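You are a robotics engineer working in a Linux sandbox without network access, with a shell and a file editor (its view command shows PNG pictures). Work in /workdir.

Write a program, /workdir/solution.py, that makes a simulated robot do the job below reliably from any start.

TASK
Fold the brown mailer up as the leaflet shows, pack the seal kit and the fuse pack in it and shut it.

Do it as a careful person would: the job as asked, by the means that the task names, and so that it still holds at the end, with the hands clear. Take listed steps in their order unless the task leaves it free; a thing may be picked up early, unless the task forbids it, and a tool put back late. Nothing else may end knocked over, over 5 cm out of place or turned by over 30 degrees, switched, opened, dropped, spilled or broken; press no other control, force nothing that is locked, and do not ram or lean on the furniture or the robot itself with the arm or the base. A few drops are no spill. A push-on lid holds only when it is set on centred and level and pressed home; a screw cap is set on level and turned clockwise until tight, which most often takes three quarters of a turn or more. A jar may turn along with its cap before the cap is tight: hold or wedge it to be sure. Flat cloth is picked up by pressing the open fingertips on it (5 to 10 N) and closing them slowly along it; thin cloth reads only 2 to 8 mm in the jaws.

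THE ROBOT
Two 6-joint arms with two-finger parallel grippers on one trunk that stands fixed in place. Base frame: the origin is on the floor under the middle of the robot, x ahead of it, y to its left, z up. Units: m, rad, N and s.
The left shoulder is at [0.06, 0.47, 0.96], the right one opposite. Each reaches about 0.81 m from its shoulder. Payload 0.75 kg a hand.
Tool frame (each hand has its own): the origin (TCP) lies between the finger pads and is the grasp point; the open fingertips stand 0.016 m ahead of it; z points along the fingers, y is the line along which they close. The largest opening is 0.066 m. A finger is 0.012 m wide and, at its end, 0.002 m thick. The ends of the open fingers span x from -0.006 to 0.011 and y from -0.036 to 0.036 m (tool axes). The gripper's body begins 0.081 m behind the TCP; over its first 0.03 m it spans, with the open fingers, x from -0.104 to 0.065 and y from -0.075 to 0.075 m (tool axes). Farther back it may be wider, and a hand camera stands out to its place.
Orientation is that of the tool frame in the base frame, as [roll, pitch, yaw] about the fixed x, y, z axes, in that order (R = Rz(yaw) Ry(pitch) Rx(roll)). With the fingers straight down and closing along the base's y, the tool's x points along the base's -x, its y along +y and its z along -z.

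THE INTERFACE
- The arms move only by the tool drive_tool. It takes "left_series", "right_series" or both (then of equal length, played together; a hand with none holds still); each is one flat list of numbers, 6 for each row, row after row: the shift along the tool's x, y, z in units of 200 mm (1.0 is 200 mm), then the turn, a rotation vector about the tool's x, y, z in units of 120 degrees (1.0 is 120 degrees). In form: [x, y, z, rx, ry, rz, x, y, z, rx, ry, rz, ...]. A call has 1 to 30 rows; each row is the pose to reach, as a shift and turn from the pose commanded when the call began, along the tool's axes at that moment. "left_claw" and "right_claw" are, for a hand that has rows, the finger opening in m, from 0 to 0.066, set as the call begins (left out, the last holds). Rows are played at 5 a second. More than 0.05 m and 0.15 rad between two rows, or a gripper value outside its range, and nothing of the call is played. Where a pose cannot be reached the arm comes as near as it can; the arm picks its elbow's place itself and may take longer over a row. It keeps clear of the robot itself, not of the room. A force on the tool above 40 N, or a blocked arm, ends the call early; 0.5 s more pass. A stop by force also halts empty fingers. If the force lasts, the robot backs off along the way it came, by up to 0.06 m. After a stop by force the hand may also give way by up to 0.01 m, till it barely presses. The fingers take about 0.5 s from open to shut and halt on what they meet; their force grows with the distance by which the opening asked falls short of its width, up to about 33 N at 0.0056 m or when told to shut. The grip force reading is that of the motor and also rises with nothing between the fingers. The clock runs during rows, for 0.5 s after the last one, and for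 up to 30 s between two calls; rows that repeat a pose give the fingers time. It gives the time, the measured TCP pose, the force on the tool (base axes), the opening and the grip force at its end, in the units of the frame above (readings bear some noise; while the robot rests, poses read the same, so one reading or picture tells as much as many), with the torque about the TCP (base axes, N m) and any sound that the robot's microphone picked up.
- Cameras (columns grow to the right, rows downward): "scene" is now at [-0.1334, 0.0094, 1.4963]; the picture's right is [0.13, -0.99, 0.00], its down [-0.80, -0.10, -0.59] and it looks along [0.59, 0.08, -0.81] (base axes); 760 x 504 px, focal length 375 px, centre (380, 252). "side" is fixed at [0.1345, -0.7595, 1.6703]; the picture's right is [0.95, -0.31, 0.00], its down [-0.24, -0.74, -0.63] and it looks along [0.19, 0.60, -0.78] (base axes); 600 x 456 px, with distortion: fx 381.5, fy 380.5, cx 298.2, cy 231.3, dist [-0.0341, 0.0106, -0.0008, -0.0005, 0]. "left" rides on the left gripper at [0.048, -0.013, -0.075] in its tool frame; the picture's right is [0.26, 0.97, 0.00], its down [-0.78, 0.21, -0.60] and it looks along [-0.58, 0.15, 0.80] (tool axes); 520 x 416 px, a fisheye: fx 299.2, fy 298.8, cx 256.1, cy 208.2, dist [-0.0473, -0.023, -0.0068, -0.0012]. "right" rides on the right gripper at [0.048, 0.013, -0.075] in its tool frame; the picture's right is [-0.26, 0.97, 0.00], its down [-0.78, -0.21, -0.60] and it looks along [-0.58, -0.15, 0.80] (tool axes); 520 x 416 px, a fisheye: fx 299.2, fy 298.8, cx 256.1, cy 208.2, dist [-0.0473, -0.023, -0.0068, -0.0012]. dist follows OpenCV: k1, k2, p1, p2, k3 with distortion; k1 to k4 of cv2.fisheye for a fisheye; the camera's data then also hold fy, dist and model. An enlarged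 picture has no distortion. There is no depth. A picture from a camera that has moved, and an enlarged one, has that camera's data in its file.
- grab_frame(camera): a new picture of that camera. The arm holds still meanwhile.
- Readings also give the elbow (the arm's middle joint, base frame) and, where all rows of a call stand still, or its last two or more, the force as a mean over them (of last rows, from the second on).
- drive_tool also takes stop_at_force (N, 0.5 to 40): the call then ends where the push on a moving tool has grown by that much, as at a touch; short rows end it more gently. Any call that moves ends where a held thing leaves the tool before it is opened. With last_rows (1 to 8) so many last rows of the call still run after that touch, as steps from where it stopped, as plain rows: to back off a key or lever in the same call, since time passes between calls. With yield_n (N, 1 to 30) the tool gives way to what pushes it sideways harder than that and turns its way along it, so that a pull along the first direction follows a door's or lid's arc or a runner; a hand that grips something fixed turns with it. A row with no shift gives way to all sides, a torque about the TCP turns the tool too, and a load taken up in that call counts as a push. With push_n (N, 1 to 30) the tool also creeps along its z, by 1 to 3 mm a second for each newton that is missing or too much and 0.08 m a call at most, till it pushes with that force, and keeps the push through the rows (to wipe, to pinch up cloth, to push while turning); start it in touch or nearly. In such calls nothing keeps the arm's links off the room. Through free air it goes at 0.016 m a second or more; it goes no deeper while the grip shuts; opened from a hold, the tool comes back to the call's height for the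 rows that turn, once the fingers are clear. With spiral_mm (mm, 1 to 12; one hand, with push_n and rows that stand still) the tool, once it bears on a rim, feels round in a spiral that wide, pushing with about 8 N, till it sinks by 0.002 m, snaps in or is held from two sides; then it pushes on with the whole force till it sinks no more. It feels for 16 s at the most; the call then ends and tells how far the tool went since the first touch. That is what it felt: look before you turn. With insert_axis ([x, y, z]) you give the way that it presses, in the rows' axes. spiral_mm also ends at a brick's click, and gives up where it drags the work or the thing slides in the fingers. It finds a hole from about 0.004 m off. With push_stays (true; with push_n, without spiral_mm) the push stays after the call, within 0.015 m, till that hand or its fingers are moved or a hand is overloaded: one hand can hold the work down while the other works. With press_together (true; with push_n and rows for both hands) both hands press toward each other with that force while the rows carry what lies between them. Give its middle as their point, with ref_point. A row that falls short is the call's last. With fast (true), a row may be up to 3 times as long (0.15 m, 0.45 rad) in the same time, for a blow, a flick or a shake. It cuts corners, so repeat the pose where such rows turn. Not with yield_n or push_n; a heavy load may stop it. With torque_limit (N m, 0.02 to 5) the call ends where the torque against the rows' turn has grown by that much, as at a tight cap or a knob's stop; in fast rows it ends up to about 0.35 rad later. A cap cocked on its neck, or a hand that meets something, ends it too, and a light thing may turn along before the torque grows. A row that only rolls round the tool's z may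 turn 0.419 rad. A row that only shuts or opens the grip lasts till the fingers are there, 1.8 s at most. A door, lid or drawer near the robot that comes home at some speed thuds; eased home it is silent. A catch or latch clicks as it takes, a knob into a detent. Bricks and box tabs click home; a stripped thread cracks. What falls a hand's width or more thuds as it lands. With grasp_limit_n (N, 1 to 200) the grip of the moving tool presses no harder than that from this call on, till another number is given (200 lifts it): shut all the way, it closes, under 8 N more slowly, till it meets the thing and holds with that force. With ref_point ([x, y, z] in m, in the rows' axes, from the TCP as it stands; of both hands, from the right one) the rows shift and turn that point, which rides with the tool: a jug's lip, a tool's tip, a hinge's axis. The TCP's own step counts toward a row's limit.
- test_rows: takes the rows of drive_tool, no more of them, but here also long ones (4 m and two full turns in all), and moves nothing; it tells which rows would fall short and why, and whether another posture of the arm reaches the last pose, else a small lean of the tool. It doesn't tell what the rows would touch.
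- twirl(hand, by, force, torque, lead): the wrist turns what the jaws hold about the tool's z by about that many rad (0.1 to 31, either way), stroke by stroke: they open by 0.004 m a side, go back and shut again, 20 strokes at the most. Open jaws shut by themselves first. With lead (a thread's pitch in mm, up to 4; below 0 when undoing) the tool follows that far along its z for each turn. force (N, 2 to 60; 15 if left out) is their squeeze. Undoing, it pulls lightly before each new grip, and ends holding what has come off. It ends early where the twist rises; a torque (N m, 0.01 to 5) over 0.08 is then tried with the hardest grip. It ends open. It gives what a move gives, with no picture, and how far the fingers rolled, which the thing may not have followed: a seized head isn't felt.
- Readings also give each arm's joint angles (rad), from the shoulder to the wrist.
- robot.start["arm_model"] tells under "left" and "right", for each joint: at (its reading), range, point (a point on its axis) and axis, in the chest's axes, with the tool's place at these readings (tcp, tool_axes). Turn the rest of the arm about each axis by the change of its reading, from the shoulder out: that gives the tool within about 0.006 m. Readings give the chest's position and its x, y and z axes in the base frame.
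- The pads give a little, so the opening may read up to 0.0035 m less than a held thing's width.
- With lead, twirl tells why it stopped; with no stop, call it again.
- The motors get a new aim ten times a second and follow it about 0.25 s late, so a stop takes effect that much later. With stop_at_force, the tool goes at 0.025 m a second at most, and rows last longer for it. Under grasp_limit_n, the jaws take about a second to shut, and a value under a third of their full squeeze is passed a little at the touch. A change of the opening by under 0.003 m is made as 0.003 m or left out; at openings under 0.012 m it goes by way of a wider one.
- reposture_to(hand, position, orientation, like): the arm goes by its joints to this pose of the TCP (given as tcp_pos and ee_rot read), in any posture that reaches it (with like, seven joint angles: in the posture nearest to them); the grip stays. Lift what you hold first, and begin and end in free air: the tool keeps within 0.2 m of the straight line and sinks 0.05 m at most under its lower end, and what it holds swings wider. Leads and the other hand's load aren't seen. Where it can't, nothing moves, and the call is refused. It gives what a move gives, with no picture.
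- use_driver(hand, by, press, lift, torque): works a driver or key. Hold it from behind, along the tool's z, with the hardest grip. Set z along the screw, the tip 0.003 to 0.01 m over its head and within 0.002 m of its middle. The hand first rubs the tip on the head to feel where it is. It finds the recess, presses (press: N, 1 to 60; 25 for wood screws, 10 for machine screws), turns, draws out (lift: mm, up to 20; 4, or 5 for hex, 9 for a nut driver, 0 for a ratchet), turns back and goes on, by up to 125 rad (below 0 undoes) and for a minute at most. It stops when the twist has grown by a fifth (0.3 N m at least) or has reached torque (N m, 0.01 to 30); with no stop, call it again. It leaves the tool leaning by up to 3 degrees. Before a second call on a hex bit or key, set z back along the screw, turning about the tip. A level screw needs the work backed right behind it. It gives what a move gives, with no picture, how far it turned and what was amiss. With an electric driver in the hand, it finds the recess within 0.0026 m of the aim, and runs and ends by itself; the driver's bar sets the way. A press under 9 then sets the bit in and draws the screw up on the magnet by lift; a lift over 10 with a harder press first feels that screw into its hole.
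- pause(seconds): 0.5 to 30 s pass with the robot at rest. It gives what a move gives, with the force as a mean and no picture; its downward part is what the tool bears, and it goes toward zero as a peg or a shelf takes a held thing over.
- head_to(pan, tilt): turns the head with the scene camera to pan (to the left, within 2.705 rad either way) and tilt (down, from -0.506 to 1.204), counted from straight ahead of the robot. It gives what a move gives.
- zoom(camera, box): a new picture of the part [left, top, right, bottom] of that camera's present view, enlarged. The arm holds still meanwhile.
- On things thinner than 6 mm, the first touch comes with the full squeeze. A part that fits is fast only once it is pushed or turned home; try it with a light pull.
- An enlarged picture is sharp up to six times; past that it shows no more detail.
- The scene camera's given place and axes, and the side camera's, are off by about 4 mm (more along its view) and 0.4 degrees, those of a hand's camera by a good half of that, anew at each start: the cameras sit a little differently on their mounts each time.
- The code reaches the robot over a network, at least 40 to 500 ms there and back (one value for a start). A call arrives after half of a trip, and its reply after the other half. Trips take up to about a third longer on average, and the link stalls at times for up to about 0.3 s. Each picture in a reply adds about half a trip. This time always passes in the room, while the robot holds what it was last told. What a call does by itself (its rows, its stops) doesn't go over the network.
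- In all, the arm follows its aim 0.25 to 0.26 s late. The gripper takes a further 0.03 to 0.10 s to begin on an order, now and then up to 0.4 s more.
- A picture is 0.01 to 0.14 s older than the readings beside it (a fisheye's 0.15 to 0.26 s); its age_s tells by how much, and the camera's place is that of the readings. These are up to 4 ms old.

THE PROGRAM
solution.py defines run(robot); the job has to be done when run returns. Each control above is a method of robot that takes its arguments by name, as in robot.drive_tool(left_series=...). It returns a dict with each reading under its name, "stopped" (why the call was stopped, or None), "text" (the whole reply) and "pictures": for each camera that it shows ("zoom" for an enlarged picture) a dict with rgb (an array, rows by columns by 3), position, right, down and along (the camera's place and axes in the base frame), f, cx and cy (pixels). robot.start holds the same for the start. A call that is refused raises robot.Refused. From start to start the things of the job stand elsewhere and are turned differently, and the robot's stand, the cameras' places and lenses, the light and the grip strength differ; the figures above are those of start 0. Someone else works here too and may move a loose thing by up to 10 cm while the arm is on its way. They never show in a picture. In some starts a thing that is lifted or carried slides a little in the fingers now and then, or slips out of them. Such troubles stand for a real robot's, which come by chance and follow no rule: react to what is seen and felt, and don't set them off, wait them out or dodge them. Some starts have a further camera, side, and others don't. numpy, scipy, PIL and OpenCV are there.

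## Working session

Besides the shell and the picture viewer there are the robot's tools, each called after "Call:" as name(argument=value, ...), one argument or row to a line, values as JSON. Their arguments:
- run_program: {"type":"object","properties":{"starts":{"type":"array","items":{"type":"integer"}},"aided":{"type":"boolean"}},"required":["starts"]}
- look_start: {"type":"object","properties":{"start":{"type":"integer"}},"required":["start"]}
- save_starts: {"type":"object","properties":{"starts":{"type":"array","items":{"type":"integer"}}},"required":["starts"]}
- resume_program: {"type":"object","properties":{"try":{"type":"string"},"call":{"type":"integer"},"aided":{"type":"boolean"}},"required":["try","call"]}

Start 0 reads:
time: 0.0
left_tcp_pos: [0.3749, 0.2679, 1.0338]
left_ee_rot: [3.133, -0.012, 3.14]
left_ft_force: [-0.2, -0.7, -0.1]
left_ft_torque: [-0.02, 0.02, 0.02]
left_gripper_width: 0.066
left_finger_force: 0.0
left_joint angles: [0.571, 0.063, 0.0, 1.581, 0.0, 1.513, 0.569]
left_elbow: [0.1261, 0.428, 1.256]
right_tcp_pos: [0.3772, -0.6411, 0.9333]
right_ee_rot: [3.131, -0.026, 3.138]
right_ft_force: [0.6, 0.3, -0.6]
right_ft_torque: [-0.03, 0.01, -0.03]
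right_gripper_width: 0.066
right_finger_force: 0.0
right_joint angles: [-0.494, 0.106, 0.0, 1.873, -0.003, 1.192, -0.489]
right_elbow: [0.1401, -0.5129, 1.2521]
chest position: [0.0001, -0.0, 0.9602]
chest axes: [[1.0, -0.0002, 0.0], [0.0002, 1.0, 0.0], [0.0, 0.0, 1.0]]
head pan, tilt: [0.127, 0.937]
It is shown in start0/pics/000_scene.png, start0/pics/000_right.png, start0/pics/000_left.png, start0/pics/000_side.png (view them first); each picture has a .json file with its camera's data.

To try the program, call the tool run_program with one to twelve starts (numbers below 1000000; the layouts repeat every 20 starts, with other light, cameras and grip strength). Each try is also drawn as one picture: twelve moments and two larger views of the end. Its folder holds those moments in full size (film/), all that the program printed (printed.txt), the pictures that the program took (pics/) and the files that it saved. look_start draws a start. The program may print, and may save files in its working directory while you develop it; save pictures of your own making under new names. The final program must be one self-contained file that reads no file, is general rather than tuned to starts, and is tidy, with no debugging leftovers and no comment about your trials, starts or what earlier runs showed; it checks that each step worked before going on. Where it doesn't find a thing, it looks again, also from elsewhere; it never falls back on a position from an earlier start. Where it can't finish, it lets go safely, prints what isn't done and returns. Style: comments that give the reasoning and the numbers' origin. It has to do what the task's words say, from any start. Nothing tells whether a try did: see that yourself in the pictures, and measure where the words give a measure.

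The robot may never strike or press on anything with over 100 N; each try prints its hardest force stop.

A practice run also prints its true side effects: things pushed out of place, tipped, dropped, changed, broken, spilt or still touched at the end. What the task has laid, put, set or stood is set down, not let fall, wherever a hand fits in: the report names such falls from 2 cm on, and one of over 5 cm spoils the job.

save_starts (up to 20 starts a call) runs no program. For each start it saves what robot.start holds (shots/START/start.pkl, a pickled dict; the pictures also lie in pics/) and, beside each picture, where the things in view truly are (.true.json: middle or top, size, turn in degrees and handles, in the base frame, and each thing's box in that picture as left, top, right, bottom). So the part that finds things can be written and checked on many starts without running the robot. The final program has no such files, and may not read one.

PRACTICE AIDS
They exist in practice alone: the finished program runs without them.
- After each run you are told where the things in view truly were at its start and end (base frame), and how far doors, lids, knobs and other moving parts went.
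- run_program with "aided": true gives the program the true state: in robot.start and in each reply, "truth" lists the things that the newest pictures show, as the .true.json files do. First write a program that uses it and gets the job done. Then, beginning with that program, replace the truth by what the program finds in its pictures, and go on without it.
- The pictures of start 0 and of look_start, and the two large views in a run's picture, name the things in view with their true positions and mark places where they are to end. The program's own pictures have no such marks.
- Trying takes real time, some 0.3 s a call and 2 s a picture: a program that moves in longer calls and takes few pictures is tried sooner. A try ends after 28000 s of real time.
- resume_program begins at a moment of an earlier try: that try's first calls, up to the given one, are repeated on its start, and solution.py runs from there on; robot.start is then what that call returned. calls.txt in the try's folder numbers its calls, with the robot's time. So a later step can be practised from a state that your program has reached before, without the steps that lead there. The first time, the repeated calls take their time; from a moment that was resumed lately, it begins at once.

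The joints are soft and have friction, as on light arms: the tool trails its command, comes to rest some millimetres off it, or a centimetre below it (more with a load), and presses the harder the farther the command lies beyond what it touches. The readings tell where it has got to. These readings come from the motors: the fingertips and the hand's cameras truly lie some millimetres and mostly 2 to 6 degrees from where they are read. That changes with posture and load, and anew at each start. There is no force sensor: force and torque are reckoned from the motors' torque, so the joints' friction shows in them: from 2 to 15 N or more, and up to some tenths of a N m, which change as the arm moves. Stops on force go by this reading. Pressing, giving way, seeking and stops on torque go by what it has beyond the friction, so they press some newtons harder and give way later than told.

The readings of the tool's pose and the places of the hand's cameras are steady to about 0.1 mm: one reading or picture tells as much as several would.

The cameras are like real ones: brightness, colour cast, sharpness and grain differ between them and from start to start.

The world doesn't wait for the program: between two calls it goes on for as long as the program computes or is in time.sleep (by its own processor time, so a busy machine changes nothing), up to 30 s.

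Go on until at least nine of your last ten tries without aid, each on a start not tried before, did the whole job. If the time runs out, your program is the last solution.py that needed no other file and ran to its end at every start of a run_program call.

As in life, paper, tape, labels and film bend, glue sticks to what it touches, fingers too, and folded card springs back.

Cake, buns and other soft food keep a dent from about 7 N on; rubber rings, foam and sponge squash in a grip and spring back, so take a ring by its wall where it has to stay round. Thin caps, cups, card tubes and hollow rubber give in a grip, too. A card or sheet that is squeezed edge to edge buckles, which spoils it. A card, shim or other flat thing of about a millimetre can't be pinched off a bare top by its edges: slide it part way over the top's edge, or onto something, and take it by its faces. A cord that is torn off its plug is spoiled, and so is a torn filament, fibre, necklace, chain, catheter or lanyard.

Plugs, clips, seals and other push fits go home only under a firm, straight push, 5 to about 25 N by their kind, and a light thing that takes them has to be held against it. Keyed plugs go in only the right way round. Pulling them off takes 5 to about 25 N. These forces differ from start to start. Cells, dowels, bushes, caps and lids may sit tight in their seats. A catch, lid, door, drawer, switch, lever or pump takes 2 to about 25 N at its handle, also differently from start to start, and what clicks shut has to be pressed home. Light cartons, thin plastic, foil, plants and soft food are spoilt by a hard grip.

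```bash
cd /workdir && ls -laR . | head -50 && cat start0/pics/*.json && nproc && free -g
```

```text
.:
total 16
drwxr-xr-x  4 agent agent 4096 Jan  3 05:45 .
drwxr-xr-x 22 root  root  4096 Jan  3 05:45 ..
drwxr-xr-x  2 agent agent 4096 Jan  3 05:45 pics
drwxr-xr-x  3 agent agent 4096 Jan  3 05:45 start0

./pics:
total 8
drwxr-xr-x 2 agent agent 4096 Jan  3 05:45 .
drwxr-xr-x 4 agent agent 4096 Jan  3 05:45 ..

./start0:
total 12
drwxr-xr-x 3 agent agent 4096 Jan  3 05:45 .
drwxr-xr-x 4 agent agent 4096 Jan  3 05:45 ..
drwxr-xr-x 2 agent agent 4096 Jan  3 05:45 pics

./start0/pics:
total 1404
drwxr-xr-x 2 agent agent   4096 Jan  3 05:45 .
drwxr-xr-x 3 agent agent   4096 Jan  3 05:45 ..
-rw-r--r-- 1 agent agent    275 Jan  1  1970 000_left.json
-rw-r--r-- 1 agent agent 360471 Jan  1  1970 000_left.png
-rw-r--r-- 1 agent agent    276 Jan  1  1970 000_right.json
-rw-r--r-- 1 agent agent 234066 Jan  1  1970 000_right.png
-rw-r--r-- 1 agent agent    198 Jan  1  1970 000_scene.json
-rw-r--r-- 1 agent agent 457810 Jan  1  1970 000_scene.png
-rw-r--r-- 1 agent agent    278 Jan  1  1970 000_side.json
-rw-r--r-- 1 agent agent 350315 Jan  1  1970 000_side.png
{"position": [0.3278, 0.2542, 1.1094], "right": [-0.2546, 0.967, 0.0118], "down": [0.7839, 0.1992, 0.5881], "along": [0.5664, 0.1589, -0.8087], "f": 299.2, "cx": 256.1, "cy": 208.2, "fy": 298.8, "dist": [-0.0473, -0.023, -0.0068, -0.0012], "model": "fisheye", "age_s": 0.214}{"position": [0.331, -0.6286, 1.0096], "right": [0.2595, 0.9657, 0.0035], "down": [0.7906, -0.2144, 0.5736], "along": [0.5547, -0.146, -0.8192], "f": 299.2, "cx": 256.1, "cy": 208.2, "fy": 298.8, "dist": [-0.0473, -0.023, -0.0068, -0.0012], "model": "fisheye", "age_s": 0.234}{"position": [-0.1334, 0.0094, 1.4963], "right": [0.1274, -0.9919, 0.0], "down":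 [-0.7991, -0.1026, -0.5924], "along": [0.5875, 0.0755, -0.8057], "f": 375.3, "cx": 380.0, "cy": 252.0, "age_s": 0.04}{"position": [0.1345, -0.7595, 1.6703], "right": [0.9511, -0.3089, 0.0], "down": [-0.2396, -0.7378, -0.631], "along": [0.1949, 0.6001, -0.7758], "f": 381.5, "cx": 298.2, "cy": 231.3, "fy": 380.5, "dist": [-0.0341, 0.0106, -0.0008, -0.0005, 0], "model": "radial", "age_s": 0.023}2
               total        used        free      shared  buff/cache   available
Mem:               3           0           3           0           0           3
Swap:              0           0           0
```

View /workdir/start0/pics/000_scene.png

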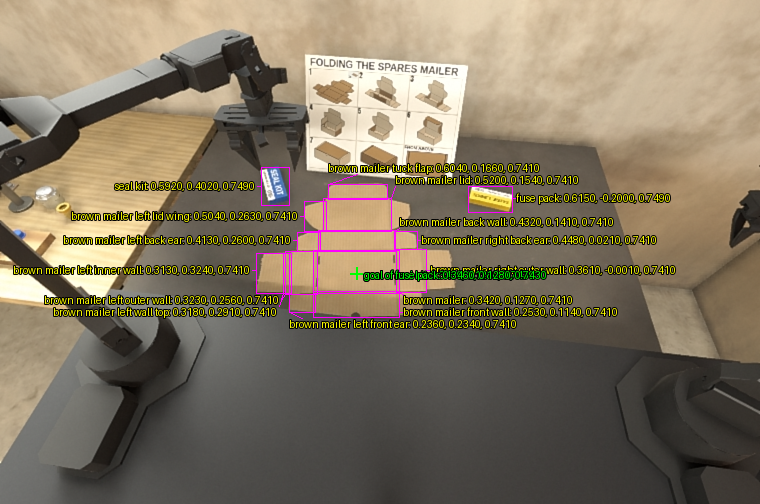

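View /workdir/start0/pics/000_side.png

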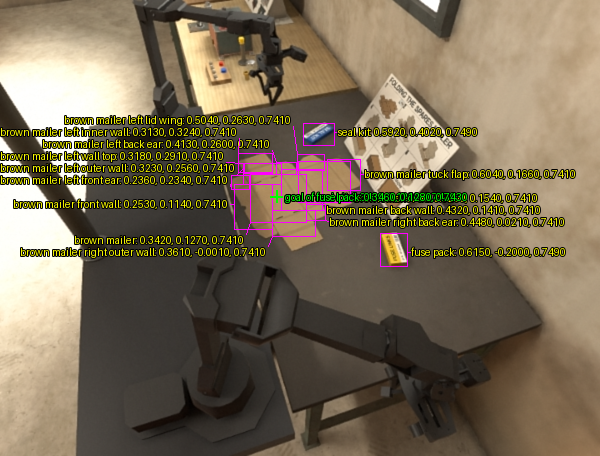

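View /workdir/start0/pics/000_left.png

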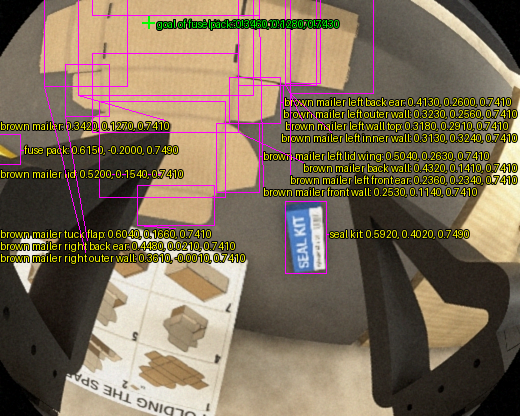

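View /workdir/start0/pics/000_right.png

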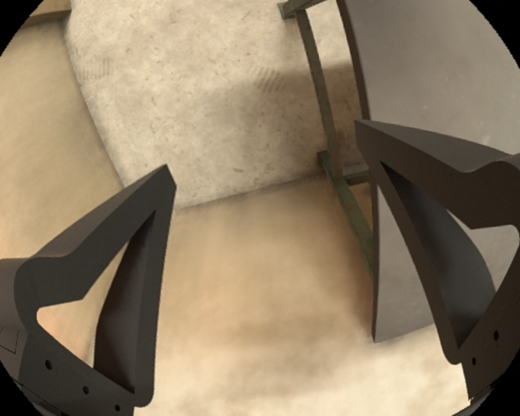

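Call:
save_starts(
  starts=[0,1,2,3,4,5,6,7,8,9,10,11,12,13,14,15,16,17,18,19],
)

```text
shots/0: start.pkl, pics/000_scene.true.json, pics/000_right.true.json, pics/000_left.true.json, pics/000_side.true.json
shots/1: start.pkl, pics/000_scene.true.json, pics/000_right.true.json, pics/000_left.true.json, pics/000_side.true.json
shots/2: start.pkl, pics/000_scene.true.json, pics/000_right.true.json, pics/000_left.true.json, pics/000_side.true.json
shots/3: start.pkl, pics/000_scene.true.json, pics/000_right.true.json, pics/000_left.true.json, pics/000_side.true.json
shots/4: start.pkl, pics/000_scene.true.json, pics/000_right.true.json, pics/000_left.true.json, pics/000_side.true.json
shots/5: start.pkl, pics/000_scene.true.json, pics/000_right.true.json, pics/000_left.true.json, pics/000_side.true.json
shots/6: start.pkl, pics/000_scene.true.json, pics/000_right.true.json, pics/000_left.true.json, pics/000_side.true.json
shots/7: start.pkl, pics/000_scene.true.json, pics/000_right.true.json, pics/000_left.true.json, pics/000_side.true.json
shots/8: start.pkl, pics/000_scene.true.json, pics/000_right.true.json, pics/000_left.true.json, pics/000_side.true.json
shots/9: start.pkl, pics/000_scene.true.json, pics/000_right.true.json, pics/000_left.true.json, pics/000_side.true.json
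shots/10: start.pkl, pics/000_scene.true.json, pics/000_right.true.json, pics/000_left.true.json, pics/000_side.true.json
shots/11: start.pkl, pics/000_scene.true.json, pics/000_right.true.json, pics/000_left.true.json, pics/000_side.true.json
shots/12: start.pkl, pics/000_scene.true.json, pics/000_right.true.json, pics/000_left.true.json, pics/000_side.true.json
shots/13: start.pkl, pics/000_scene.true.json, pics/000_right.true.json, pics/000_left.true.json, pics/000_side.true.json
shots/14: start.pkl, pics/000_scene.true.json, pics/000_right.true.json, pics/000_left.true.json, pics/000_side.true.json
shots/15: start.pkl, pics/000_scene.true.json, pics/000_right.true.json, pics/000_left.true.json, pics/000_side.true.json
shots/16: start.pkl, pics/000_scene.true.json, pics/000_right.true.json, pics/000_left.true.json, pics/000_side.true.json
shots/17: start.pkl, pics/000_scene.true.json, pics/000_right.true.json, pics/000_left.true.json, pics/000_side.true.json
shots/18: start.pkl, pics/000_scene.true.json, pics/000_right.true.json, pics/000_left.true.json, pics/000_side.true.json
shots/19: start.pkl, pics/000_scene.true.json, pics/000_right.true.json, pics/000_left.true.json, pics/000_side.true.json
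```

```bash
cd /workdir && cat > solution.py <<'EOF'
import numpy as np, pickle
def run(robot):
    s=robot.start
    print({k:(v if k not in('pictures',) else list(v)) for k,v in s.items()})
    for box in ([295,45,475,185],[300,65,365,110],[350,65,415,112],[405,70,470,118],[300,100,365,145],[350,102,415,147],[405,108,470,152],[300,135,365,180],[350,135,415,180],[400,140,465,185],[240,170,470,330],[240,220,350,330],[350,220,470,330],[290,170,420,260]):
        r=robot.zoom(camera='scene',box=box)
        print(r['text'])
EOF
```

```text
(no output)
```

Call:
run_program(
  starts=[0],
  aided=true,
)

```text
start 0: the program ran to its end; ended at 3 s after 14 calls; force stops 0; side effects: none; picture: runs/002_start0/film.png
truly, at the start (base frame, m): brown mailer middle [0.342, 0.127, 0.741], turned -82.0 degrees; seal kit middle [0.592, 0.402, 0.749], turned -153.0 degrees; brown mailer inside top [0.346, 0.128, 0.743], turned -82.0 degrees; fuse pack middle [0.615, -0.2, 0.749], turned 79.0 degrees; brown mailer left back ear middle [0.413, 0.26, 0.741], turned to 0.0 degrees (shut 90.0, open 0.0); brown mailer left outer wall middle [0.323, 0.256, 0.741], turned to -0.0 degrees (shut 90.0, open 0.0); brown mailer left wall top middle [0.318, 0.291, 0.741], turned to 0.0 degrees (shut 90.0, open 0.0); brown mailer left inner wall middle [0.313, 0.324, 0.741], turned to 0.0 degrees (shut 90.0, open 0.0); brown mailer left lid wing middle [0.504, 0.263, 0.741], turned to 0.0 degrees (shut 90.0, open 0.0); brown mailer back wall middle [0.432, 0.141, 0.741], turned to -0.0 degrees (shut 90.0, open 0.0); brown mailer left front ear middle [0.236, 0.234, 0.741], turned to -0.0 degrees (shut 90.0, open 0.0); brown mailer lid middle [0.52, 0.154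, 0.741], turned to -0.0 degrees (shut 90.0, open 0.0); brown mailer front wall middle [0.253, 0.114, 0.741], turned to 0.0 degrees (shut 90.0, open 0.0); brown mailer tuck flap middle [0.604, 0.166, 0.741], turned to -0.0 degrees (shut 90.0, open 0.0); brown mailer right back ear middle [0.448, 0.021, 0.741], turned to 0.0 degrees (shut 90.0, open 0.0); brown mailer right outer wall middle [0.361, -0.001, 0.741], turned to -0.0 degrees (shut 90.0, open 0.0)
truly, at the end (base frame, m): brown mailer middle [0.342, 0.127, 0.741], turned -82.0 degrees; seal kit middle [0.592, 0.402, 0.749], turned -153.0 degrees; brown mailer inside top [0.346, 0.128, 0.743], turned -82.0 degrees; fuse pack middle [0.615, -0.2, 0.749], turned 79.0 degrees; brown mailer left back ear middle [0.413, 0.26, 0.741], turned to 0.0 degrees (shut 90.0, open 0.0); brown mailer left outer wall middle [0.323, 0.256, 0.741], turned to -0.0 degrees (shut 90.0, open 0.0); brown mailer left wall top middle [0.318, 0.291, 0.741], turned to 0.0 degrees (shut 90.0, open 0.0); brown mailer left inner wall middle [0.313, 0.324, 0.741], turned to 0.0 degrees (shut 90.0, open 0.0); brown mailer left lid wing middle [0.504, 0.263, 0.741], turned to 0.0 degrees (shut 90.0, open 0.0); brown mailer back wall middle [0.432, 0.141, 0.741], turned to -0.0 degrees (shut 90.0, open 0.0); brown mailer left front ear middle [0.236, 0.234, 0.741], turned to -0.0 degrees (shut 90.0, open 0.0); brown mailer lid middle [0.52, 0.154, 0.741], turned to -0.0 degrees (shut 90.0, open 0.0); brown mailer front wall middle [0.253, 0.114, 0.741], turned to 0.0 degrees (shut 90.0, open 0.0); brown mailer tuck flap middle [0.604, 0.166, 0.741], turned to -0.0 degrees (shut 90.0, open 0.0); brown mailer right back ear middle [0.448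, 0.021, 0.741], turned to 0.0 degrees (shut 90.0, open 0.0); brown mailer right outer wall middle [0.361, -0.001, 0.741], turned to -0.0 degrees (shut 90.0, open 0.0)
truly, parts that move: brown mailer left back ear turns from 90 (shut) to 0 (open) degrees: 0 at the start, 0 to 0 on the way, 0 at the end; brown mailer left outer wall turns from 90 (shut) to 0 (open) degrees: -0 at the start, -0 to -0 on the way, -0 at the end; brown mailer left wall top turns from 90 (shut) to 0 (open) degrees: 0 at the start, 0 to 0 on the way, 0 at the end; brown mailer left inner wall turns from 90 (shut) to 0 (open) degrees: 0 at the start, 0 to 0 on the way, 0 at the end; brown mailer left lid wing turns from 90 (shut) to 0 (open) degrees: 0 at the start, 0 to 0 on the way, 0 at the end; brown mailer back wall turns from 90 (shut) to 0 (open) degrees: -0 at the start, -0 to -0 on the way, -0 at the end; brown mailer left front ear turns from 90 (shut) to 0 (open) degrees: -0 at the start, -0 to -0 on the way, -0 at the end; brown mailer lid turns from 90 (shut) to 0 (open) degrees: -0 at the start, -0 to -0 on the way, -0 at the end
vot': [0.446, 0.047, 0.741], 'now': 0.0, 'shut_open': [90.0, 0.0]}, {'name': 'brown mailer right outer wall', 'centre': [0.361, -0.001, 0.741], 'moves': 'turns', 'axis': [-0.99, -0.15, 0.0], 'pivot': [0.357, 0.03, 0.741], 'now': -0.0, 'shut_open': [90.0, 0.0]}], 'pictures': ['scene', 'right', 'left', 'side'], 'arm_model': {'left': {'at': [0.57107, 0.06231, 0.0, 1.58197, -0.00052, 1.51337, 0.56863], 'range': [[-3.05433, 3.05433], [-1.81514, 1.22173], [0.0, 0.0], [0.03491, 3.10669], [-3.05433, 3.05433], [-1.8326, 2.19911], [-3.05433, 3.05433]], 'point': [[0.06, 0.47, -0.048], [0.06, 0.47, 0.0], [0.06, 0.47, 0.0], [0.1257, 0.4278, 0.2957], [0.2935, 0.3199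, 0.281], [0.3774, 0.266, 0.2737], [0.3761, 0.267, 0.1689]], 'axis': [[0.0, 0.0, -1.0], [0.5406, 0.8413, 0.0], [0.0, 0.0, 0.0], [0.5406, 0.8413, 0.0], [-0.839, 0.5391, 0.0734], [0.5406, 0.8413, 0.0006], [0.0132, -0.0091, 0.9999]], 'slides': [False, False, False, False, False, False, False], 'tcp': [0.3749, 0.2678, 0.074], 'tool_axes': [[-0.9999, 0.0016, 0.0124], [0.0017, 1.0, 0.0091], [-0.0124, 0.0091, -0.9999]]}, 'right': {'at': [-0.49358, 0.10577, 0.0, 1.87274, -0.00297, 1.19154, -0.48939], 'range': [[-3.05433, 3.05433], [-1.81514, 1.22173], [0.0, 0.0], [0.03491, 3.10669], [-3.05433, 3.05433], [-1.8326, 2.19911], [-3.05433, 3.05433]], 'point': [[0.06, -0.47, -0.0481], [0.06, -0.47, 0.0], [0.06, -0.47, 0.0], [0.14, -0.5131, 0.292], [0.3017, -0.6, 0.2127], [0.3826, -0.6435, 0.1731], [0.3798, -0.6424, 0.0684]], 'axis': [[0.0, 0.0, 1.0], [0.4737, 0.8807, 0.0], [0.0, 0.0, 0.0], [0.4737, 0.8807, 0.0], [0.8085, -0.4349, -0.3965], [0.4727, 0.8812, -0.0028], [-0.0264, 0.011, -0.9996]], 'slides': [False, False, False, False, False, False, False], 'tcp': [0.3774, -0.6413, -0.0266], 'tool_axes': [[-0.9997, 0.0036, 0.0256], [0.0039, 0.9999, 0.0109], [-0.0256, 0.011, -0.9996]]}}}
3.60 times; it has an f, cx and cy of its own
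11.20 times; it has an f, cx and cy of its own
10.72 times; it has an f, cx and cy of its own
10.50 times; it has an f, cx and cy of its own
11.20 times; it has an f, cx and cy of its own
11.20 times; it has an f, cx and cy of its own
11.46 times; it has an f, cx and cy of its own
11.20 times; it has an f, cx and cy of its own
11.20 times; it has an f, cx and cy of its own
11.20 times; it has an f, cx and cy of its own
3.15 times; it has an f, cx and cy of its own
4.58 times; it has an f, cx and cy of its own
4.58 times; it has an f, cx and cy of its own
5.60 times; it has an f, cx and cy of its own
```

```bash
cd /workdir && ls runs/002_start0 runs/002_start0/pics runs/002_start0/film; cat runs/002_start0/printed.txt | head -c 7000; echo; cat runs/002_start0/calls.txt; cat shots/0/pics/000_scene.true.json
```

```text
runs/002_start0:
calls.txt
film
film.png
pics
printed.txt
solution.py

runs/002_start0/film:
00_0s.png
01_0s.png
02_0s.png
03_0s.png
04_0s.png
05_0s.png
06_3s.png
07_3s.png
08_3s.png
09_3s.png
10_3s.png
11_3s.png

runs/002_start0/pics:
000_left.json
000_left.png
000_right.json
000_right.png
000_scene.json
000_scene.png
000_side.json
000_side.png
001_zoom.json
001_zoom.png
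002_zoom.json
002_zoom.png
003_zoom.json
003_zoom.png
004_zoom.json
004_zoom.png
005_zoom.json
005_zoom.png
006_zoom.json
006_zoom.png
007_zoom.json
007_zoom.png
008_zoom.json
008_zoom.png
009_zoom.json
009_zoom.png
010_zoom.json
010_zoom.png
011_zoom.json
011_zoom.png
012_zoom.json
012_zoom.png
013_zoom.json
013_zoom.png
014_zoom.json
014_zoom.png
{'stopped': None, 'text': 'time: 0.0\nleft_tcp_pos: [0.3749, 0.2679, 1.0338]\nleft_ee_rot: [3.133, -0.012, 3.14]\nleft_ft_force: [-0.2, -0.7, -0.1]\nleft_ft_torque: [-0.02, 0.02, 0.02]\nleft_gripper_width: 0.066\nleft_finger_force: 0.0\nleft_joint angles: [0.571, 0.063, 0.0, 1.581, 0.0, 1.513, 0.569]\nleft_elbow: [0.1261, 0.428, 1.256]\nright_tcp_pos: [0.3772, -0.6411, 0.9333]\nright_ee_rot: [3.131, -0.026, 3.138]\nright_ft_force: [0.6, 0.3, -0.6]\nright_ft_torque: [-0.03, 0.01, -0.03]\nright_gripper_width: 0.066\nright_finger_force: 0.0\nright_joint angles: [-0.494, 0.106, 0.0, 1.873, -0.003, 1.192, -0.489]\nright_elbow: [0.1401, -0.5129, 1.2521]\nchest position: [0.0001, -0.0, 0.9602]\nchest axes: [[1.0, -0.0002, 0.0], [0.0002, 1.0, 0.0], [0.0, 0.0, 1.0]]\nhead pan, tilt: [0.127, 0.937]', 'time': 0.0, 'left_tcp_pos': [0.3749, 0.2679, 1.0338], 'left_ee_rot': [3.133, -0.012, 3.14], 'left_ft_force': [-0.2, -0.7, -0.1], 'left_ft_torque': [-0.02, 0.02, 0.02], 'left_gripper_width': 0.066, 'left_finger_force': 0.0, 'left_joint angles': [0.571, 0.063, 0.0, 1.581, 0.0, 1.513, 0.569], 'left_elbow': [0.1261, 0.428, 1.256], 'right_tcp_pos': [0.3772, -0.6411, 0.9333], 'right_ee_rot': [3.131, -0.026, 3.138], 'right_ft_force': [0.6, 0.3, -0.6], 'right_ft_torque': [-0.03, 0.01, -0.03], 'right_gripper_width': 0.066, 'right_finger_force': 0.0, 'right_joint angles': [-0.494, 0.106, 0.0, 1.873, -0.003, 1.192, -0.489], 'right_elbow': [0.1401, -0.5129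, 1.2521], 'chest position': [0.0001, -0.0, 0.9602], 'chest axes': [[1.0, -0.0002, 0.0], [0.0002, 1.0, 0.0], [0.0, 0.0, 1.0]], 'head pan, tilt': [0.127, 0.937], 'truth': [{'name': 'brown mailer', 'centre': [0.342, 0.127, 0.741], 'size': [0.196, 0.118, 0.003], 'yaw': -82.0, 'tilt': 0, 'foot_top_z': [0.74, 0.743]}, {'name': 'seal kit', 'centre': [0.592, 0.402, 0.749], 'size': [0.125, 0.052, 0.019], 'yaw': -153.0, 'tilt': 0, 'foot_top_z': [0.74, 0.759]}, {'name': 'brown mailer inside', 'top': [0.346, 0.128, 0.743], 'size': [0.152, 0.091], 'yaw': -82.0}, {'name': 'fuse pack', 'centre': [0.615, -0.2, 0.749], 'size': [0.11, 0.048, 0.018], 'yaw': 79.0, 'tilt': 0, 'foot_top_z': [0.74, 0.758]}, {'name': 'brown mailer left back ear', 'centre': [0.413, 0.26, 0.741], 'handles': [[0.406, 0.28, 0.741]], 'moves': 'turns', 'axis': [0.99, 0.15, 0.0], 'pivot': [0.419, 0.235, 0.741], 'now': 0.0, 'shut_open': [90.0, 0.0]}, {'name': 'brown mailer left outer wall', 'centre': [0.323, 0.256, 0.741], 'moves': 'turns', 'axis': [0.99, 0.15, 0.0], 'pivot': [0.328, 0.225, 0.741], 'now': -0.0, 'shut_open': [90.0, 0.0]}, {'name': 'brown mailer left wall top', 'centre': [0.318, 0.291, 0.741], 'moves': 'turns', 'axis': [0.99, 0.15, 0.0], 'pivot': [0.319, 0.287, 0.741], 'now': 0.0, 'shut_open': [90.0, 0.0]}, {'name': 'brown mailer left inner wall', 'centre': [0.313, 0.324, 0.741], 'handles': [[0.31, 0.347, 0.741]], 'moves': 'turns', 'axis': [0.99, 0.15, 0.0], 'pivot': [0.318, 0.294, 0.741], 'now': 0.0, 'shut_open': [90.0, 0.0]}, {'name': 'brown mailer left lid wing', 'centre': [0.504, 0.263, 0.741], 'handles': [[0.513, 0.287, 0.741]], 'moves': 'turns', 'axis': [0.99, 0.15, 0.0], 'pivot': [0.505, 0.24, 0.741], 'now': 0.0, 'shut_open': [90.0, 0.0]}, {'name': 'brown mailer back wall', 'centre': [0.432, 0.141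, 0.741], 'moves': 'turns', 'axis': [0.15, -0.99, 0.0], 'pivot': [0.401, 0.136, 0.741], 'now': -0.0, 'shut_open': [90.0, 0.0]}, {'name': 'brown mailer left front ear', 'centre': [0.236, 0.234, 0.741], 'handles': [[0.237, 0.255, 0.741]], 'moves': 'turns', 'axis': [0.99, 0.15, 0.0], 'pivot': [0.238, 0.208, 0.741], 'now': -0.0, 'shut_open': [90.0, 0.0]}, {'name': 'brown mailer lid', 'centre': [0.52, 0.154, 0.741], 'moves': 'turns', 'axis': [0.15, -0.99, 0.0], 'pivot': [0.463, 0.145, 0.741], 'now': -0.0, 'shut_open': [90.0, 0.0]}, {'name': 'brown mailer front wall', 'centre': [0.253, 0.114, 0.741], 'moves': 'turns', 'axis': [-0.15, 0.99, 0.0], 'pivot': [0.284, 0.119, 0.741], 'now': 0.0, 'shut_open': [90.0, 0.0]}, {'name': 'brown mailer tuck flap', 'centre': [0.604, 0.166, 0.741], 'handles': [[0.624, 0.169, 0.741]], 'moves': 'turns', 'axis': [0.15, -0.99, 0.0], 'pivot': [0.576, 0.162, 0.741], 'now': -0.0, 'shut_open': [90.0, 0.0]}, {'name': 'brown mailer right back ear', 'centre': [0.448, 0.021, 0.741], 'handles': [[0.447, 0.0, 0.741]], 'moves': 'turns', 'axis': [-0.99, -0.15, 0.0], 'pivot': [0.446, 0.047, 0.741], 'now': 0.0, 'shut_open': [90.0, 0.0]}, {'name': 'brown mailer right outer wall', 'centre': [0.361, -0.001, 0.741], 'moves': 'turns', 'axis': [-0.99, -0.15, 0.0], 'pivot': [0.357, 0.03, 0.741], 'now': -0.0, 'shut_open': [90.0, 0.0]}], 'pictures': ['scene', 'right', 'left', 'side'], 'arm_model': {'left': {'at': [0.57107, 0.06231, 0.0, 1.58197, -0.00052, 1.51337, 0.56863], 'range': [[-3.05433, 3.05433], [-1.81514, 1.22173], [0.0, 0.0], [0.03491, 3.10669], [-3.05433, 3.05433], [-1.8326, 2.19911], [-3.05433, 3.05433]], 'point': [[0.06, 0.47, -0.048], [0.06, 0.47, 0.0], [0.06, 0.47, 0.0], [0.1257, 0.4278, 0.2957], [0.2935, 0.3199, 0.281], [0.3774, 0.266, 0.2737], [0.3761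, 0.267, 0.1689]], 'axis': [[0.0, 0.0, -1.0], [0.5406, 0.8413, 0.0], [0.0, 0.0, 0.0], [0.5406, 0.8413, 0.0], [-0.839, 0.5391, 0.0734], [0.5406, 0.8413, 0.0006], [0.0132, -0.0091, 0.9999]], 'slides': [False, False, False, False, False, False, False], 'tcp': [0.3749, 0.2678, 0.074], 'tool_axes': [[-0.9999, 0.0016, 0.0124], [0.0017, 1.0, 0.0091], [-0.0124, 0.0091, -0.9999]]}, 'right': {'at': [-0.49358, 0.10577, 0.0, 1.87274, -0.00297, 1.19154, -0.48939], 'range': [[-3.05433, 3.05433], [-1.81514, 1.22173], [0.0, 0.0], [0.03491, 3.10669], [-3.05433, 3.05433], [-1.8326, 2.19911], [-3.05433, 3.05433]], 'point': [[0.06, -0.47, -0.0481], [0.06, -0.47, 0.0], [0.06, -0.47, 0.0], [0.14, -0.5131, 0.292], [0.3017, -0.6, 0.2127], [0.3826, -0.6435, 0.1731], [0.3798, -0.6424, 0.0684]], 'axis': [[0.0, 0.0, 1.0], [0.4737, 0.8807, 0.0], [0.0, 0.0, 0.0], [0.4737, 0.8807, 0.0], [0.8085, -0.4349, -0.3965], [0.4727, 0.8812, -0.0028], [-0.0264, 0.011, -0.9996]], 'slides': [False, False, False, False, False, False, False], 'tcp': [0.3774, -0.6413, -0.0266], 'tool_axes': [[-0.9997, 0.0036, 0.0256], [0.0039, 0.9999, 0.0109], [-0.0256, 0.011, -0.9996]]}}}
3.60 times; it has an f, cx and cy of its own
11.20 times; it has an f, cx and cy of its own
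10.72 times; it has an f, cx and cy of its own
10.50 times; it has an f, cx and cy of its own
11.20 times; it has an f, cx and cy of its own
11.20 times; it has an f, cx and cy of its own
11.46 times; it has an f, cx and cy of its own
11.20 times; it has an f, cx and cy of its own
11.20 times; it has an f, cx and cy of its own
11.20 times; it has an f, cx and cy of its own
3.15 times; it has an f, cx and cy of its own
4.58 times; it has an f, cx and cy of its own
4.58 times; it has an f, cx and cy of its own
5.60 times; it has an f, cx and cy of its own

1 0.1 s zoom
2 0.3 s zoom
3 0.6 s zoom
4 0.8 s zoom
5 1.0 s zoom
6 1.2 s zoom
7 1.4 s zoom
8 1.6 s zoom
9 1.8 s zoom
10 2.0 s zoom
11 2.2 s zoom
12 2.5 s zoom
13 2.7 s zoom
14 2.9 s zoom
{"time_s": 0.0, "things": [{"name": "brown mailer", "centre": [0.342, 0.127, 0.741], "size": [0.196, 0.118, 0.003], "yaw": -82.0, "tilt": 0, "foot_top_z": [0.74, 0.743], "box": [313, 250, 399, 293]}, {"name": "seal kit", "centre": [0.592, 0.402, 0.749], "size": [0.125, 0.052, 0.019], "yaw": -153.0, "tilt": 0, "foot_top_z": [0.74, 0.759], "box": [261, 167, 289, 205]}, {"name": "brown mailer inside", "top": [0.346, 0.128, 0.743], "size": [0.152, 0.091], "yaw": -82.0}, {"name": "fuse pack", "centre": [0.615, -0.2, 0.749], "size": [0.11, 0.048, 0.018], "yaw": 79.0, "tilt": 0, "foot_top_z": [0.74, 0.758], "box": [468, 186, 512, 212]}, {"name": "brown mailer left back ear", "centre": [0.413, 0.26, 0.741], "handles": [[0.406, 0.28, 0.741]], "moves": "turns", "axis": [0.99, 0.15, 0.0], "pivot": [0.419, 0.235, 0.741], "now": 0.0, "shut_open": [90.0, 0.0], "box": [297, 232, 320, 251]}, {"name": "brown mailer left outer wall", "centre": [0.323, 0.256, 0.741], "moves": "turns", "axis": [0.99, 0.15, 0.0], "pivot": [0.328, 0.225, 0.741], "now": -0.0,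 "shut_open": [90.0, 0.0], "box": [285, 251, 317, 294]}, {"name": "brown mailer left wall top", "centre": [0.318, 0.291, 0.741], "moves": "turns", "axis": [0.99, 0.15, 0.0], "pivot": [0.319, 0.287, 0.741], "now": 0.0, "shut_open": [90.0, 0.0], "box": [283, 253, 291, 293]}, {"name": "brown mailer left inner wall", "centre": [0.313, 0.324, 0.741], "handles": [[0.31, 0.347, 0.741]], "moves": "turns", "axis": [0.99, 0.15, 0.0], "pivot": [0.318, 0.294, 0.741], "now": 0.0, "shut_open": [90.0, 0.0], "box": [256, 253, 289, 293]}, {"name": "brown mailer left lid wing", "centre": [0.504, 0.263, 0.741], "handles": [[0.513, 0.287, 0.741]], "moves": "turns", "axis": [0.99, 0.15, 0.0], "pivot": [0.505, 0.24, 0.741], "now": 0.0, "shut_open": [90.0, 0.0], "box": [304, 201, 326, 231]}, {"name": "brown mailer back wall", "centre": [0.432, 0.141, 0.741], "moves": "turns", "axis": [0.15, -0.99, 0.0], "pivot": [0.401, 0.136, 0.741], "now": -0.0, "shut_open": [90.0, 0.0], "box": [318, 230, 395, 251]}, {"name": "brown mailer left front ear", "centre": [0.236, 0.234, 0.741], "handles": [[0.237, 0.255, 0.741]], "moves": "turns", "axis": [0.99, 0.15, 0.0], "pivot": [0.238, 0.208, 0.741], "now": -0.0, "shut_open": [90.0, 0.0], "box": [289, 294, 315, 312]}, {"name": "brown mailer lid", "centre": [0.52, 0.154, 0.741], "moves": "turns", "axis": [0.15, -0.99, 0.0], "pivot": [0.463, 0.145, 0.741], "now": -0.0, "shut_open": [90.0, 0.0], "box": [323, 198, 391, 231]}, {"name": "brown mailer front wall", "centre": [0.253, 0.114, 0.741], "moves": "turns", "axis": [-0.15, 0.99, 0.0], "pivot": [0.284, 0.119, 0.741], "now": 0.0, "shut_open": [90.0, 0.0], "box": [313, 291, 399, 317]}, {"name": "brown mailer tuck flap", "centre": [0.604, 0.166, 0.741], "handles": [[0.624, 0.169, 0.741]], "moves": "turns", "axis":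 [0.15, -0.99, 0.0], "pivot": [0.576, 0.162, 0.741], "now": -0.0, "shut_open": [90.0, 0.0], "box": [328, 184, 387, 199]}, {"name": "brown mailer right back ear", "centre": [0.448, 0.021, 0.741], "handles": [[0.447, 0.0, 0.741]], "moves": "turns", "axis": [-0.99, -0.15, 0.0], "pivot": [0.446, 0.047, 0.741], "now": 0.0, "shut_open": [90.0, 0.0], "box": [394, 231, 417, 249]}, {"name": "brown mailer right outer wall", "centre": [0.361, -0.001, 0.741], "moves": "turns", "axis": [-0.99, -0.15, 0.0], "pivot": [0.357, 0.03, 0.741], "now": -0.0, "shut_open": [90.0, 0.0], "box": [396, 249, 426, 292]}]}
```

View /workdir/runs/002_start0/pics/001_zoom.png

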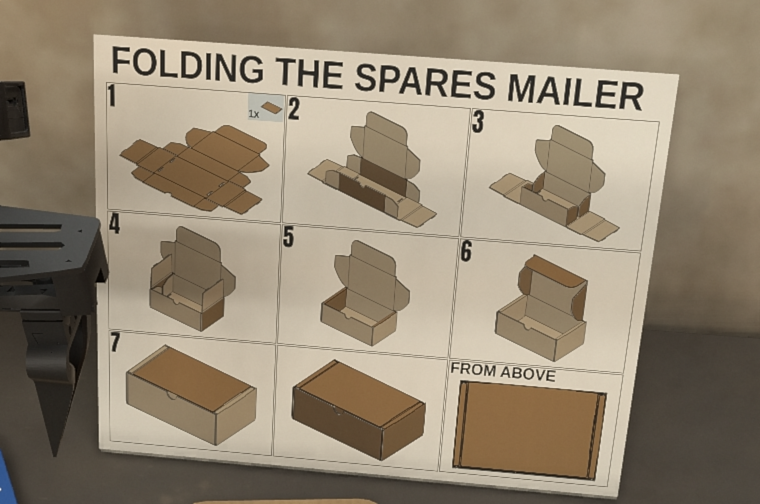

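View /workdir/runs/002_start0/pics/011_zoom.png

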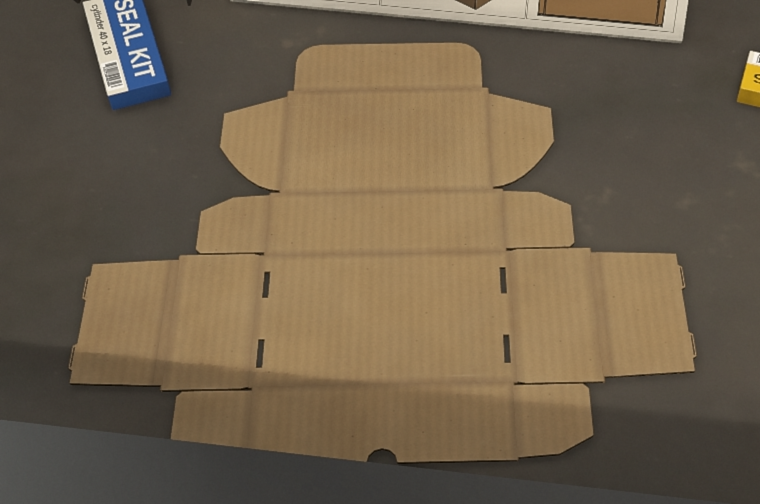

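View /workdir/runs/002_start0/film.png

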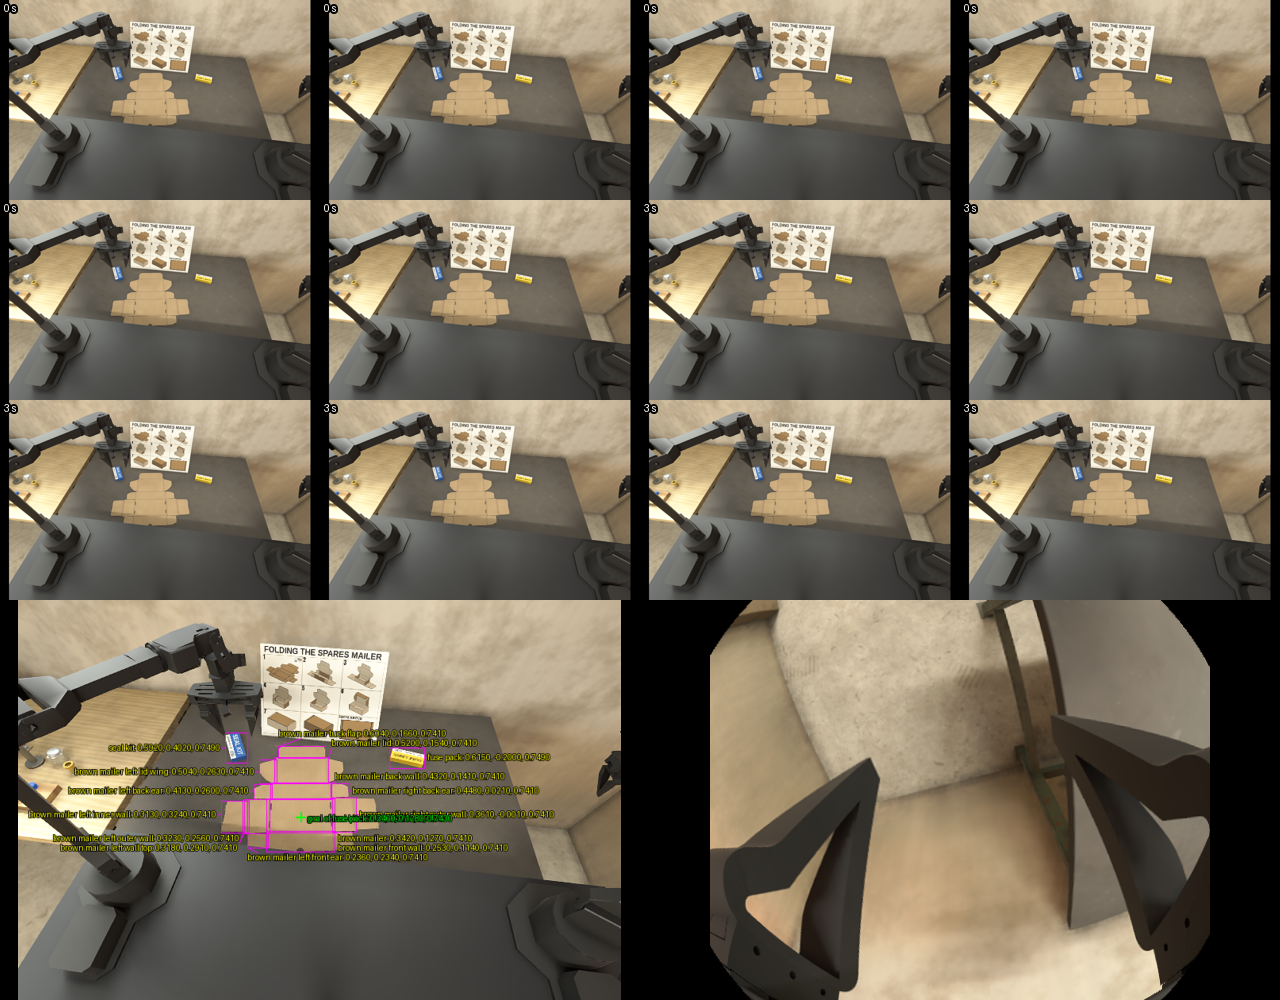

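```bash
cd /workdir && mkdir -p tmp && cat > mont.py <<'EOF'
import sys, cv2, numpy as np
def mont(files, out, cols=3, w=600, labels=None):
    ims=[]
    for i,f in enumerate(files):
        im=cv2.imread(f) if isinstance(f,str) else f
        h=int(im.shape[0]*w/im.shape[1]); im=cv2.resize(im,(w,h),interpolation=cv2.INTER_AREA)
        lab=labels[i] if labels else (f.split('/')[-1] if isinstance(f,str) else str(i))
        cv2.putText(im,lab,(4,16),0,0.5,(0,255,255),1)
        ims.append(im)
    H=max(i.shape[0] for i in ims)
    ims=[np.pad(i,((0,H-i.shape[0]),(0,0),(0,0))) for i in ims]
    while len(ims)%cols: ims.append(np.zeros_like(ims[0]))
    cv2.imwrite(out,np.vstack([np.hstack(ims[i:i+cols]) for i in range(0,len(ims),cols)]))
if __name__=='__main__':
    mont(sys.argv[4:],sys.argv[1],int(sys.argv[2]),int(sys.argv[3]))
EOF
python mont.py tmp/a.png 3 520 runs/002_start0/pics/00[2-9]_zoom.png runs/002_start0/pics/010_zoom.png
python - <<'EOF'
import sys; sys.path.insert(0,'/workdir')
from mont import mont
import pickle,json,numpy as np
mont([f'shots/{i}/pics/000_scene.png' for i in range(20)],'tmp/b.png',4,480,[str(i) for i in range(20)])
for i in range(20):
    s=pickle.load(open(f'shots/{i}/start.pkl','rb'))
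    T={}
    for c in ('scene','left','right','side'):
        try:
            for t in json.load(open(f'shots/{i}/pics/000_{c}.true.json'))['things']: T[t['name']]=t
        except Exception as e: pass
    m=T['brown mailer']
    print(i,m['centre'],m['size'],m['yaw'],'|',*[ (T[k]['centre'],T[k]['size'],T[k]['yaw']) for k in('seal kit','fuse pack')], s['chest position'], list(s['pictures']), [k for k in T if not k.startswith('brown') and k not in('seal kit','fuse pack')],len(T))
EOF
```

```text
0 [0.342, 0.127, 0.741] [0.196, 0.118, 0.003] -82.0 | ([0.592, 0.402, 0.749], [0.125, 0.052, 0.019], -153.0) ([0.615, -0.2, 0.749], [0.11, 0.048, 0.018], 79.0) [0.0001, -0.0, 0.9602] ['scene', 'right', 'left', 'side'] [] 16
1 [0.298, -0.002, 0.741] [0.196, 0.118, 0.003] -114.0 | ([0.359, 0.281, 0.749], [0.125, 0.052, 0.019], -19.0) ([0.522, -0.251, 0.749], [0.11, 0.048, 0.018], -89.0) [-0.0, 0.0001, 0.96] ['scene', 'right', 'left', 'side'] ['leaflet'] 16
2 [0.313, 0.0, 0.741] [0.196, 0.118, 0.003] -109.0 | ([0.562, 0.228, 0.749], [0.125, 0.052, 0.019], -3.0) ([0.493, -0.415, 0.749], [0.11, 0.048, 0.018], 44.0) [-0.0001, -0.0, 0.9601] ['scene', 'right', 'left', 'side'] ['bolt holder', 'dipstick stand'] 16
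3 [0.366, 0.125, 0.741] [0.196, 0.118, 0.003] -60.0 | ([0.358, 0.451, 0.749], [0.125, 0.052, 0.019], 67.0) ([0.369, -0.286, 0.749], [0.11, 0.048, 0.018], -44.0) [0.0, -0.0001, 0.9599] ['scene', 'right', 'left', 'side'] [] 16
4 [0.33, 0.01, 0.741] [0.196, 0.118, 0.003] -64.0 | ([0.354, 0.376, 0.749], [0.125, 0.052, 0.019], 33.0) ([0.53, -0.116, 0.749], [0.11, 0.048, 0.018], -173.0) [0.0001, -0.0, 0.96] ['scene', 'right', 'left', 'side'] [] 16
5 [0.34, -0.038, 0.741] [0.196, 0.118, 0.003] -109.0 | ([0.382, 0.306, 0.749], [0.125, 0.052, 0.019], -161.0) ([0.386, -0.385, 0.749], [0.11, 0.048, 0.018], 60.0) [0.0001, 0.0002, 0.9601] ['scene', 'right', 'left', 'side'] [] 16
6 [0.343, -0.005, 0.741] [0.196, 0.118, 0.003] -83.0 | ([0.539, 0.279, 0.749], [0.125, 0.052, 0.019], 55.0) ([0.5, -0.23, 0.749], [0.11, 0.048, 0.018], -88.0) [0.0, -0.0, 0.96] ['scene', 'right', 'left', 'side'] [] 16
7 [0.255, 0.046, 0.741] [0.196, 0.118, 0.003] -93.0 | ([0.406, 0.366, 0.749], [0.125, 0.052, 0.019], -92.0) ([0.429, -0.212, 0.749], [0.11, 0.048, 0.018], -117.0) [-0.0001, -0.0001, 0.9599] ['scene', 'right', 'left', 'side'] [] 16
8 [0.254, -0.029, 0.741] [0.196, 0.118, 0.003] -66.0 | ([0.517, 0.317, 0.749], [0.125, 0.052, 0.019], 60.0) ([0.529, -0.331, 0.749], [0.11, 0.048, 0.018], 45.0) [0.0002, 0.0, 0.9601] ['scene', 'right', 'left', 'side'] [] 16
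9 [0.305, 0.026, 0.741] [0.196, 0.118, 0.003] -87.0 | ([0.524, 0.311, 0.749], [0.125, 0.052, 0.019], -143.0) ([0.54, -0.284, 0.749], [0.11, 0.048, 0.018], -165.0) [0.0001, -0.0001, 0.9601] ['scene', 'right', 'left', 'side'] [] 16
10 [0.287, -0.03, 0.741] [0.196, 0.118, 0.003] -86.0 | ([0.477, 0.238, 0.749], [0.125, 0.052, 0.019], -106.0) ([0.519, -0.291, 0.749], [0.11, 0.048, 0.018], 26.0) [-0.0, -0.0002, 0.9601] ['scene', 'right', 'left', 'side'] [] 16
11 [0.266, 0.01, 0.741] [0.196, 0.118, 0.003] -118.0 | ([0.43, 0.32, 0.749], [0.125, 0.052, 0.019], 166.0) ([0.39, -0.283, 0.749], [0.11, 0.048, 0.018], -93.0) [0.0, 0.0, 0.9602] ['scene', 'right', 'left', 'side'] [] 16
12 [0.288, 0.045, 0.741] [0.196, 0.118, 0.003] -71.0 | ([0.411, 0.334, 0.749], [0.125, 0.052, 0.019], -50.0) ([0.569, -0.243, 0.749], [0.11, 0.048, 0.018], -163.0) [-0.0001, 0.0, 0.9601] ['scene', 'right', 'left', 'side'] ['leaflet'] 16
13 [0.322, -0.071, 0.741] [0.196, 0.118, 0.003] -114.0 | ([0.513, 0.271, 0.749], [0.125, 0.052, 0.019], 22.0) ([0.477, -0.379, 0.749], [0.11, 0.048, 0.018], 128.0) [-0.0001, -0.0001, 0.9601] ['scene', 'right', 'left', 'side'] [] 16
14 [0.329, 0.047, 0.741] [0.196, 0.118, 0.003] -98.0 | ([0.545, 0.277, 0.749], [0.125, 0.052, 0.019], 99.0) ([0.546, -0.152, 0.749], [0.11, 0.048, 0.018], -3.0) [0.0002, -0.0001, 0.9601] ['scene', 'right', 'left', 'side'] [] 16
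15 [0.281, 0.03, 0.741] [0.196, 0.118, 0.003] -123.0 | ([0.475, 0.332, 0.749], [0.125, 0.052, 0.019], 13.0) ([0.377, -0.275, 0.749], [0.11, 0.048, 0.018], 151.0) [-0.0001, 0.0001, 0.9599] ['scene', 'right', 'left', 'side'] [] 16
16 [0.274, 0.038, 0.741] [0.196, 0.118, 0.003] -92.0 | ([0.419, 0.271, 0.749], [0.125, 0.052, 0.019], -175.0) ([0.56, -0.213, 0.749], [0.11, 0.048, 0.018], 98.0) [-0.0001, 0.0, 0.96] ['scene', 'right', 'left', 'side'] [] 16
17 [0.266, -0.059, 0.741] [0.196, 0.118, 0.003] -89.0 | ([0.507, 0.209, 0.749], [0.125, 0.052, 0.019], -45.0) ([0.466, -0.397, 0.749], [0.11, 0.048, 0.018], -132.0) [-0.0001, -0.0003, 0.96] ['scene', 'right', 'left', 'side'] [] 16
18 [0.326, 0.144, 0.741] [0.196, 0.118, 0.003] -99.0 | ([0.476, 0.375, 0.749], [0.125, 0.052, 0.019], 82.0) ([0.485, -0.337, 0.749], [0.11, 0.048, 0.018], 172.0) [-0.0001, 0.0, 0.9598] ['scene', 'right', 'left', 'side'] [] 16
19 [0.33, -0.055, 0.741] [0.196, 0.118, 0.003] -110.0 | ([0.551, 0.283, 0.749], [0.125, 0.052, 0.019], -20.0) ([0.49, -0.304, 0.749], [0.11, 0.048, 0.018], 56.0) [0.0001, -0.0, 0.9602] ['scene', 'right', 'left', 'side'] [] 16
```

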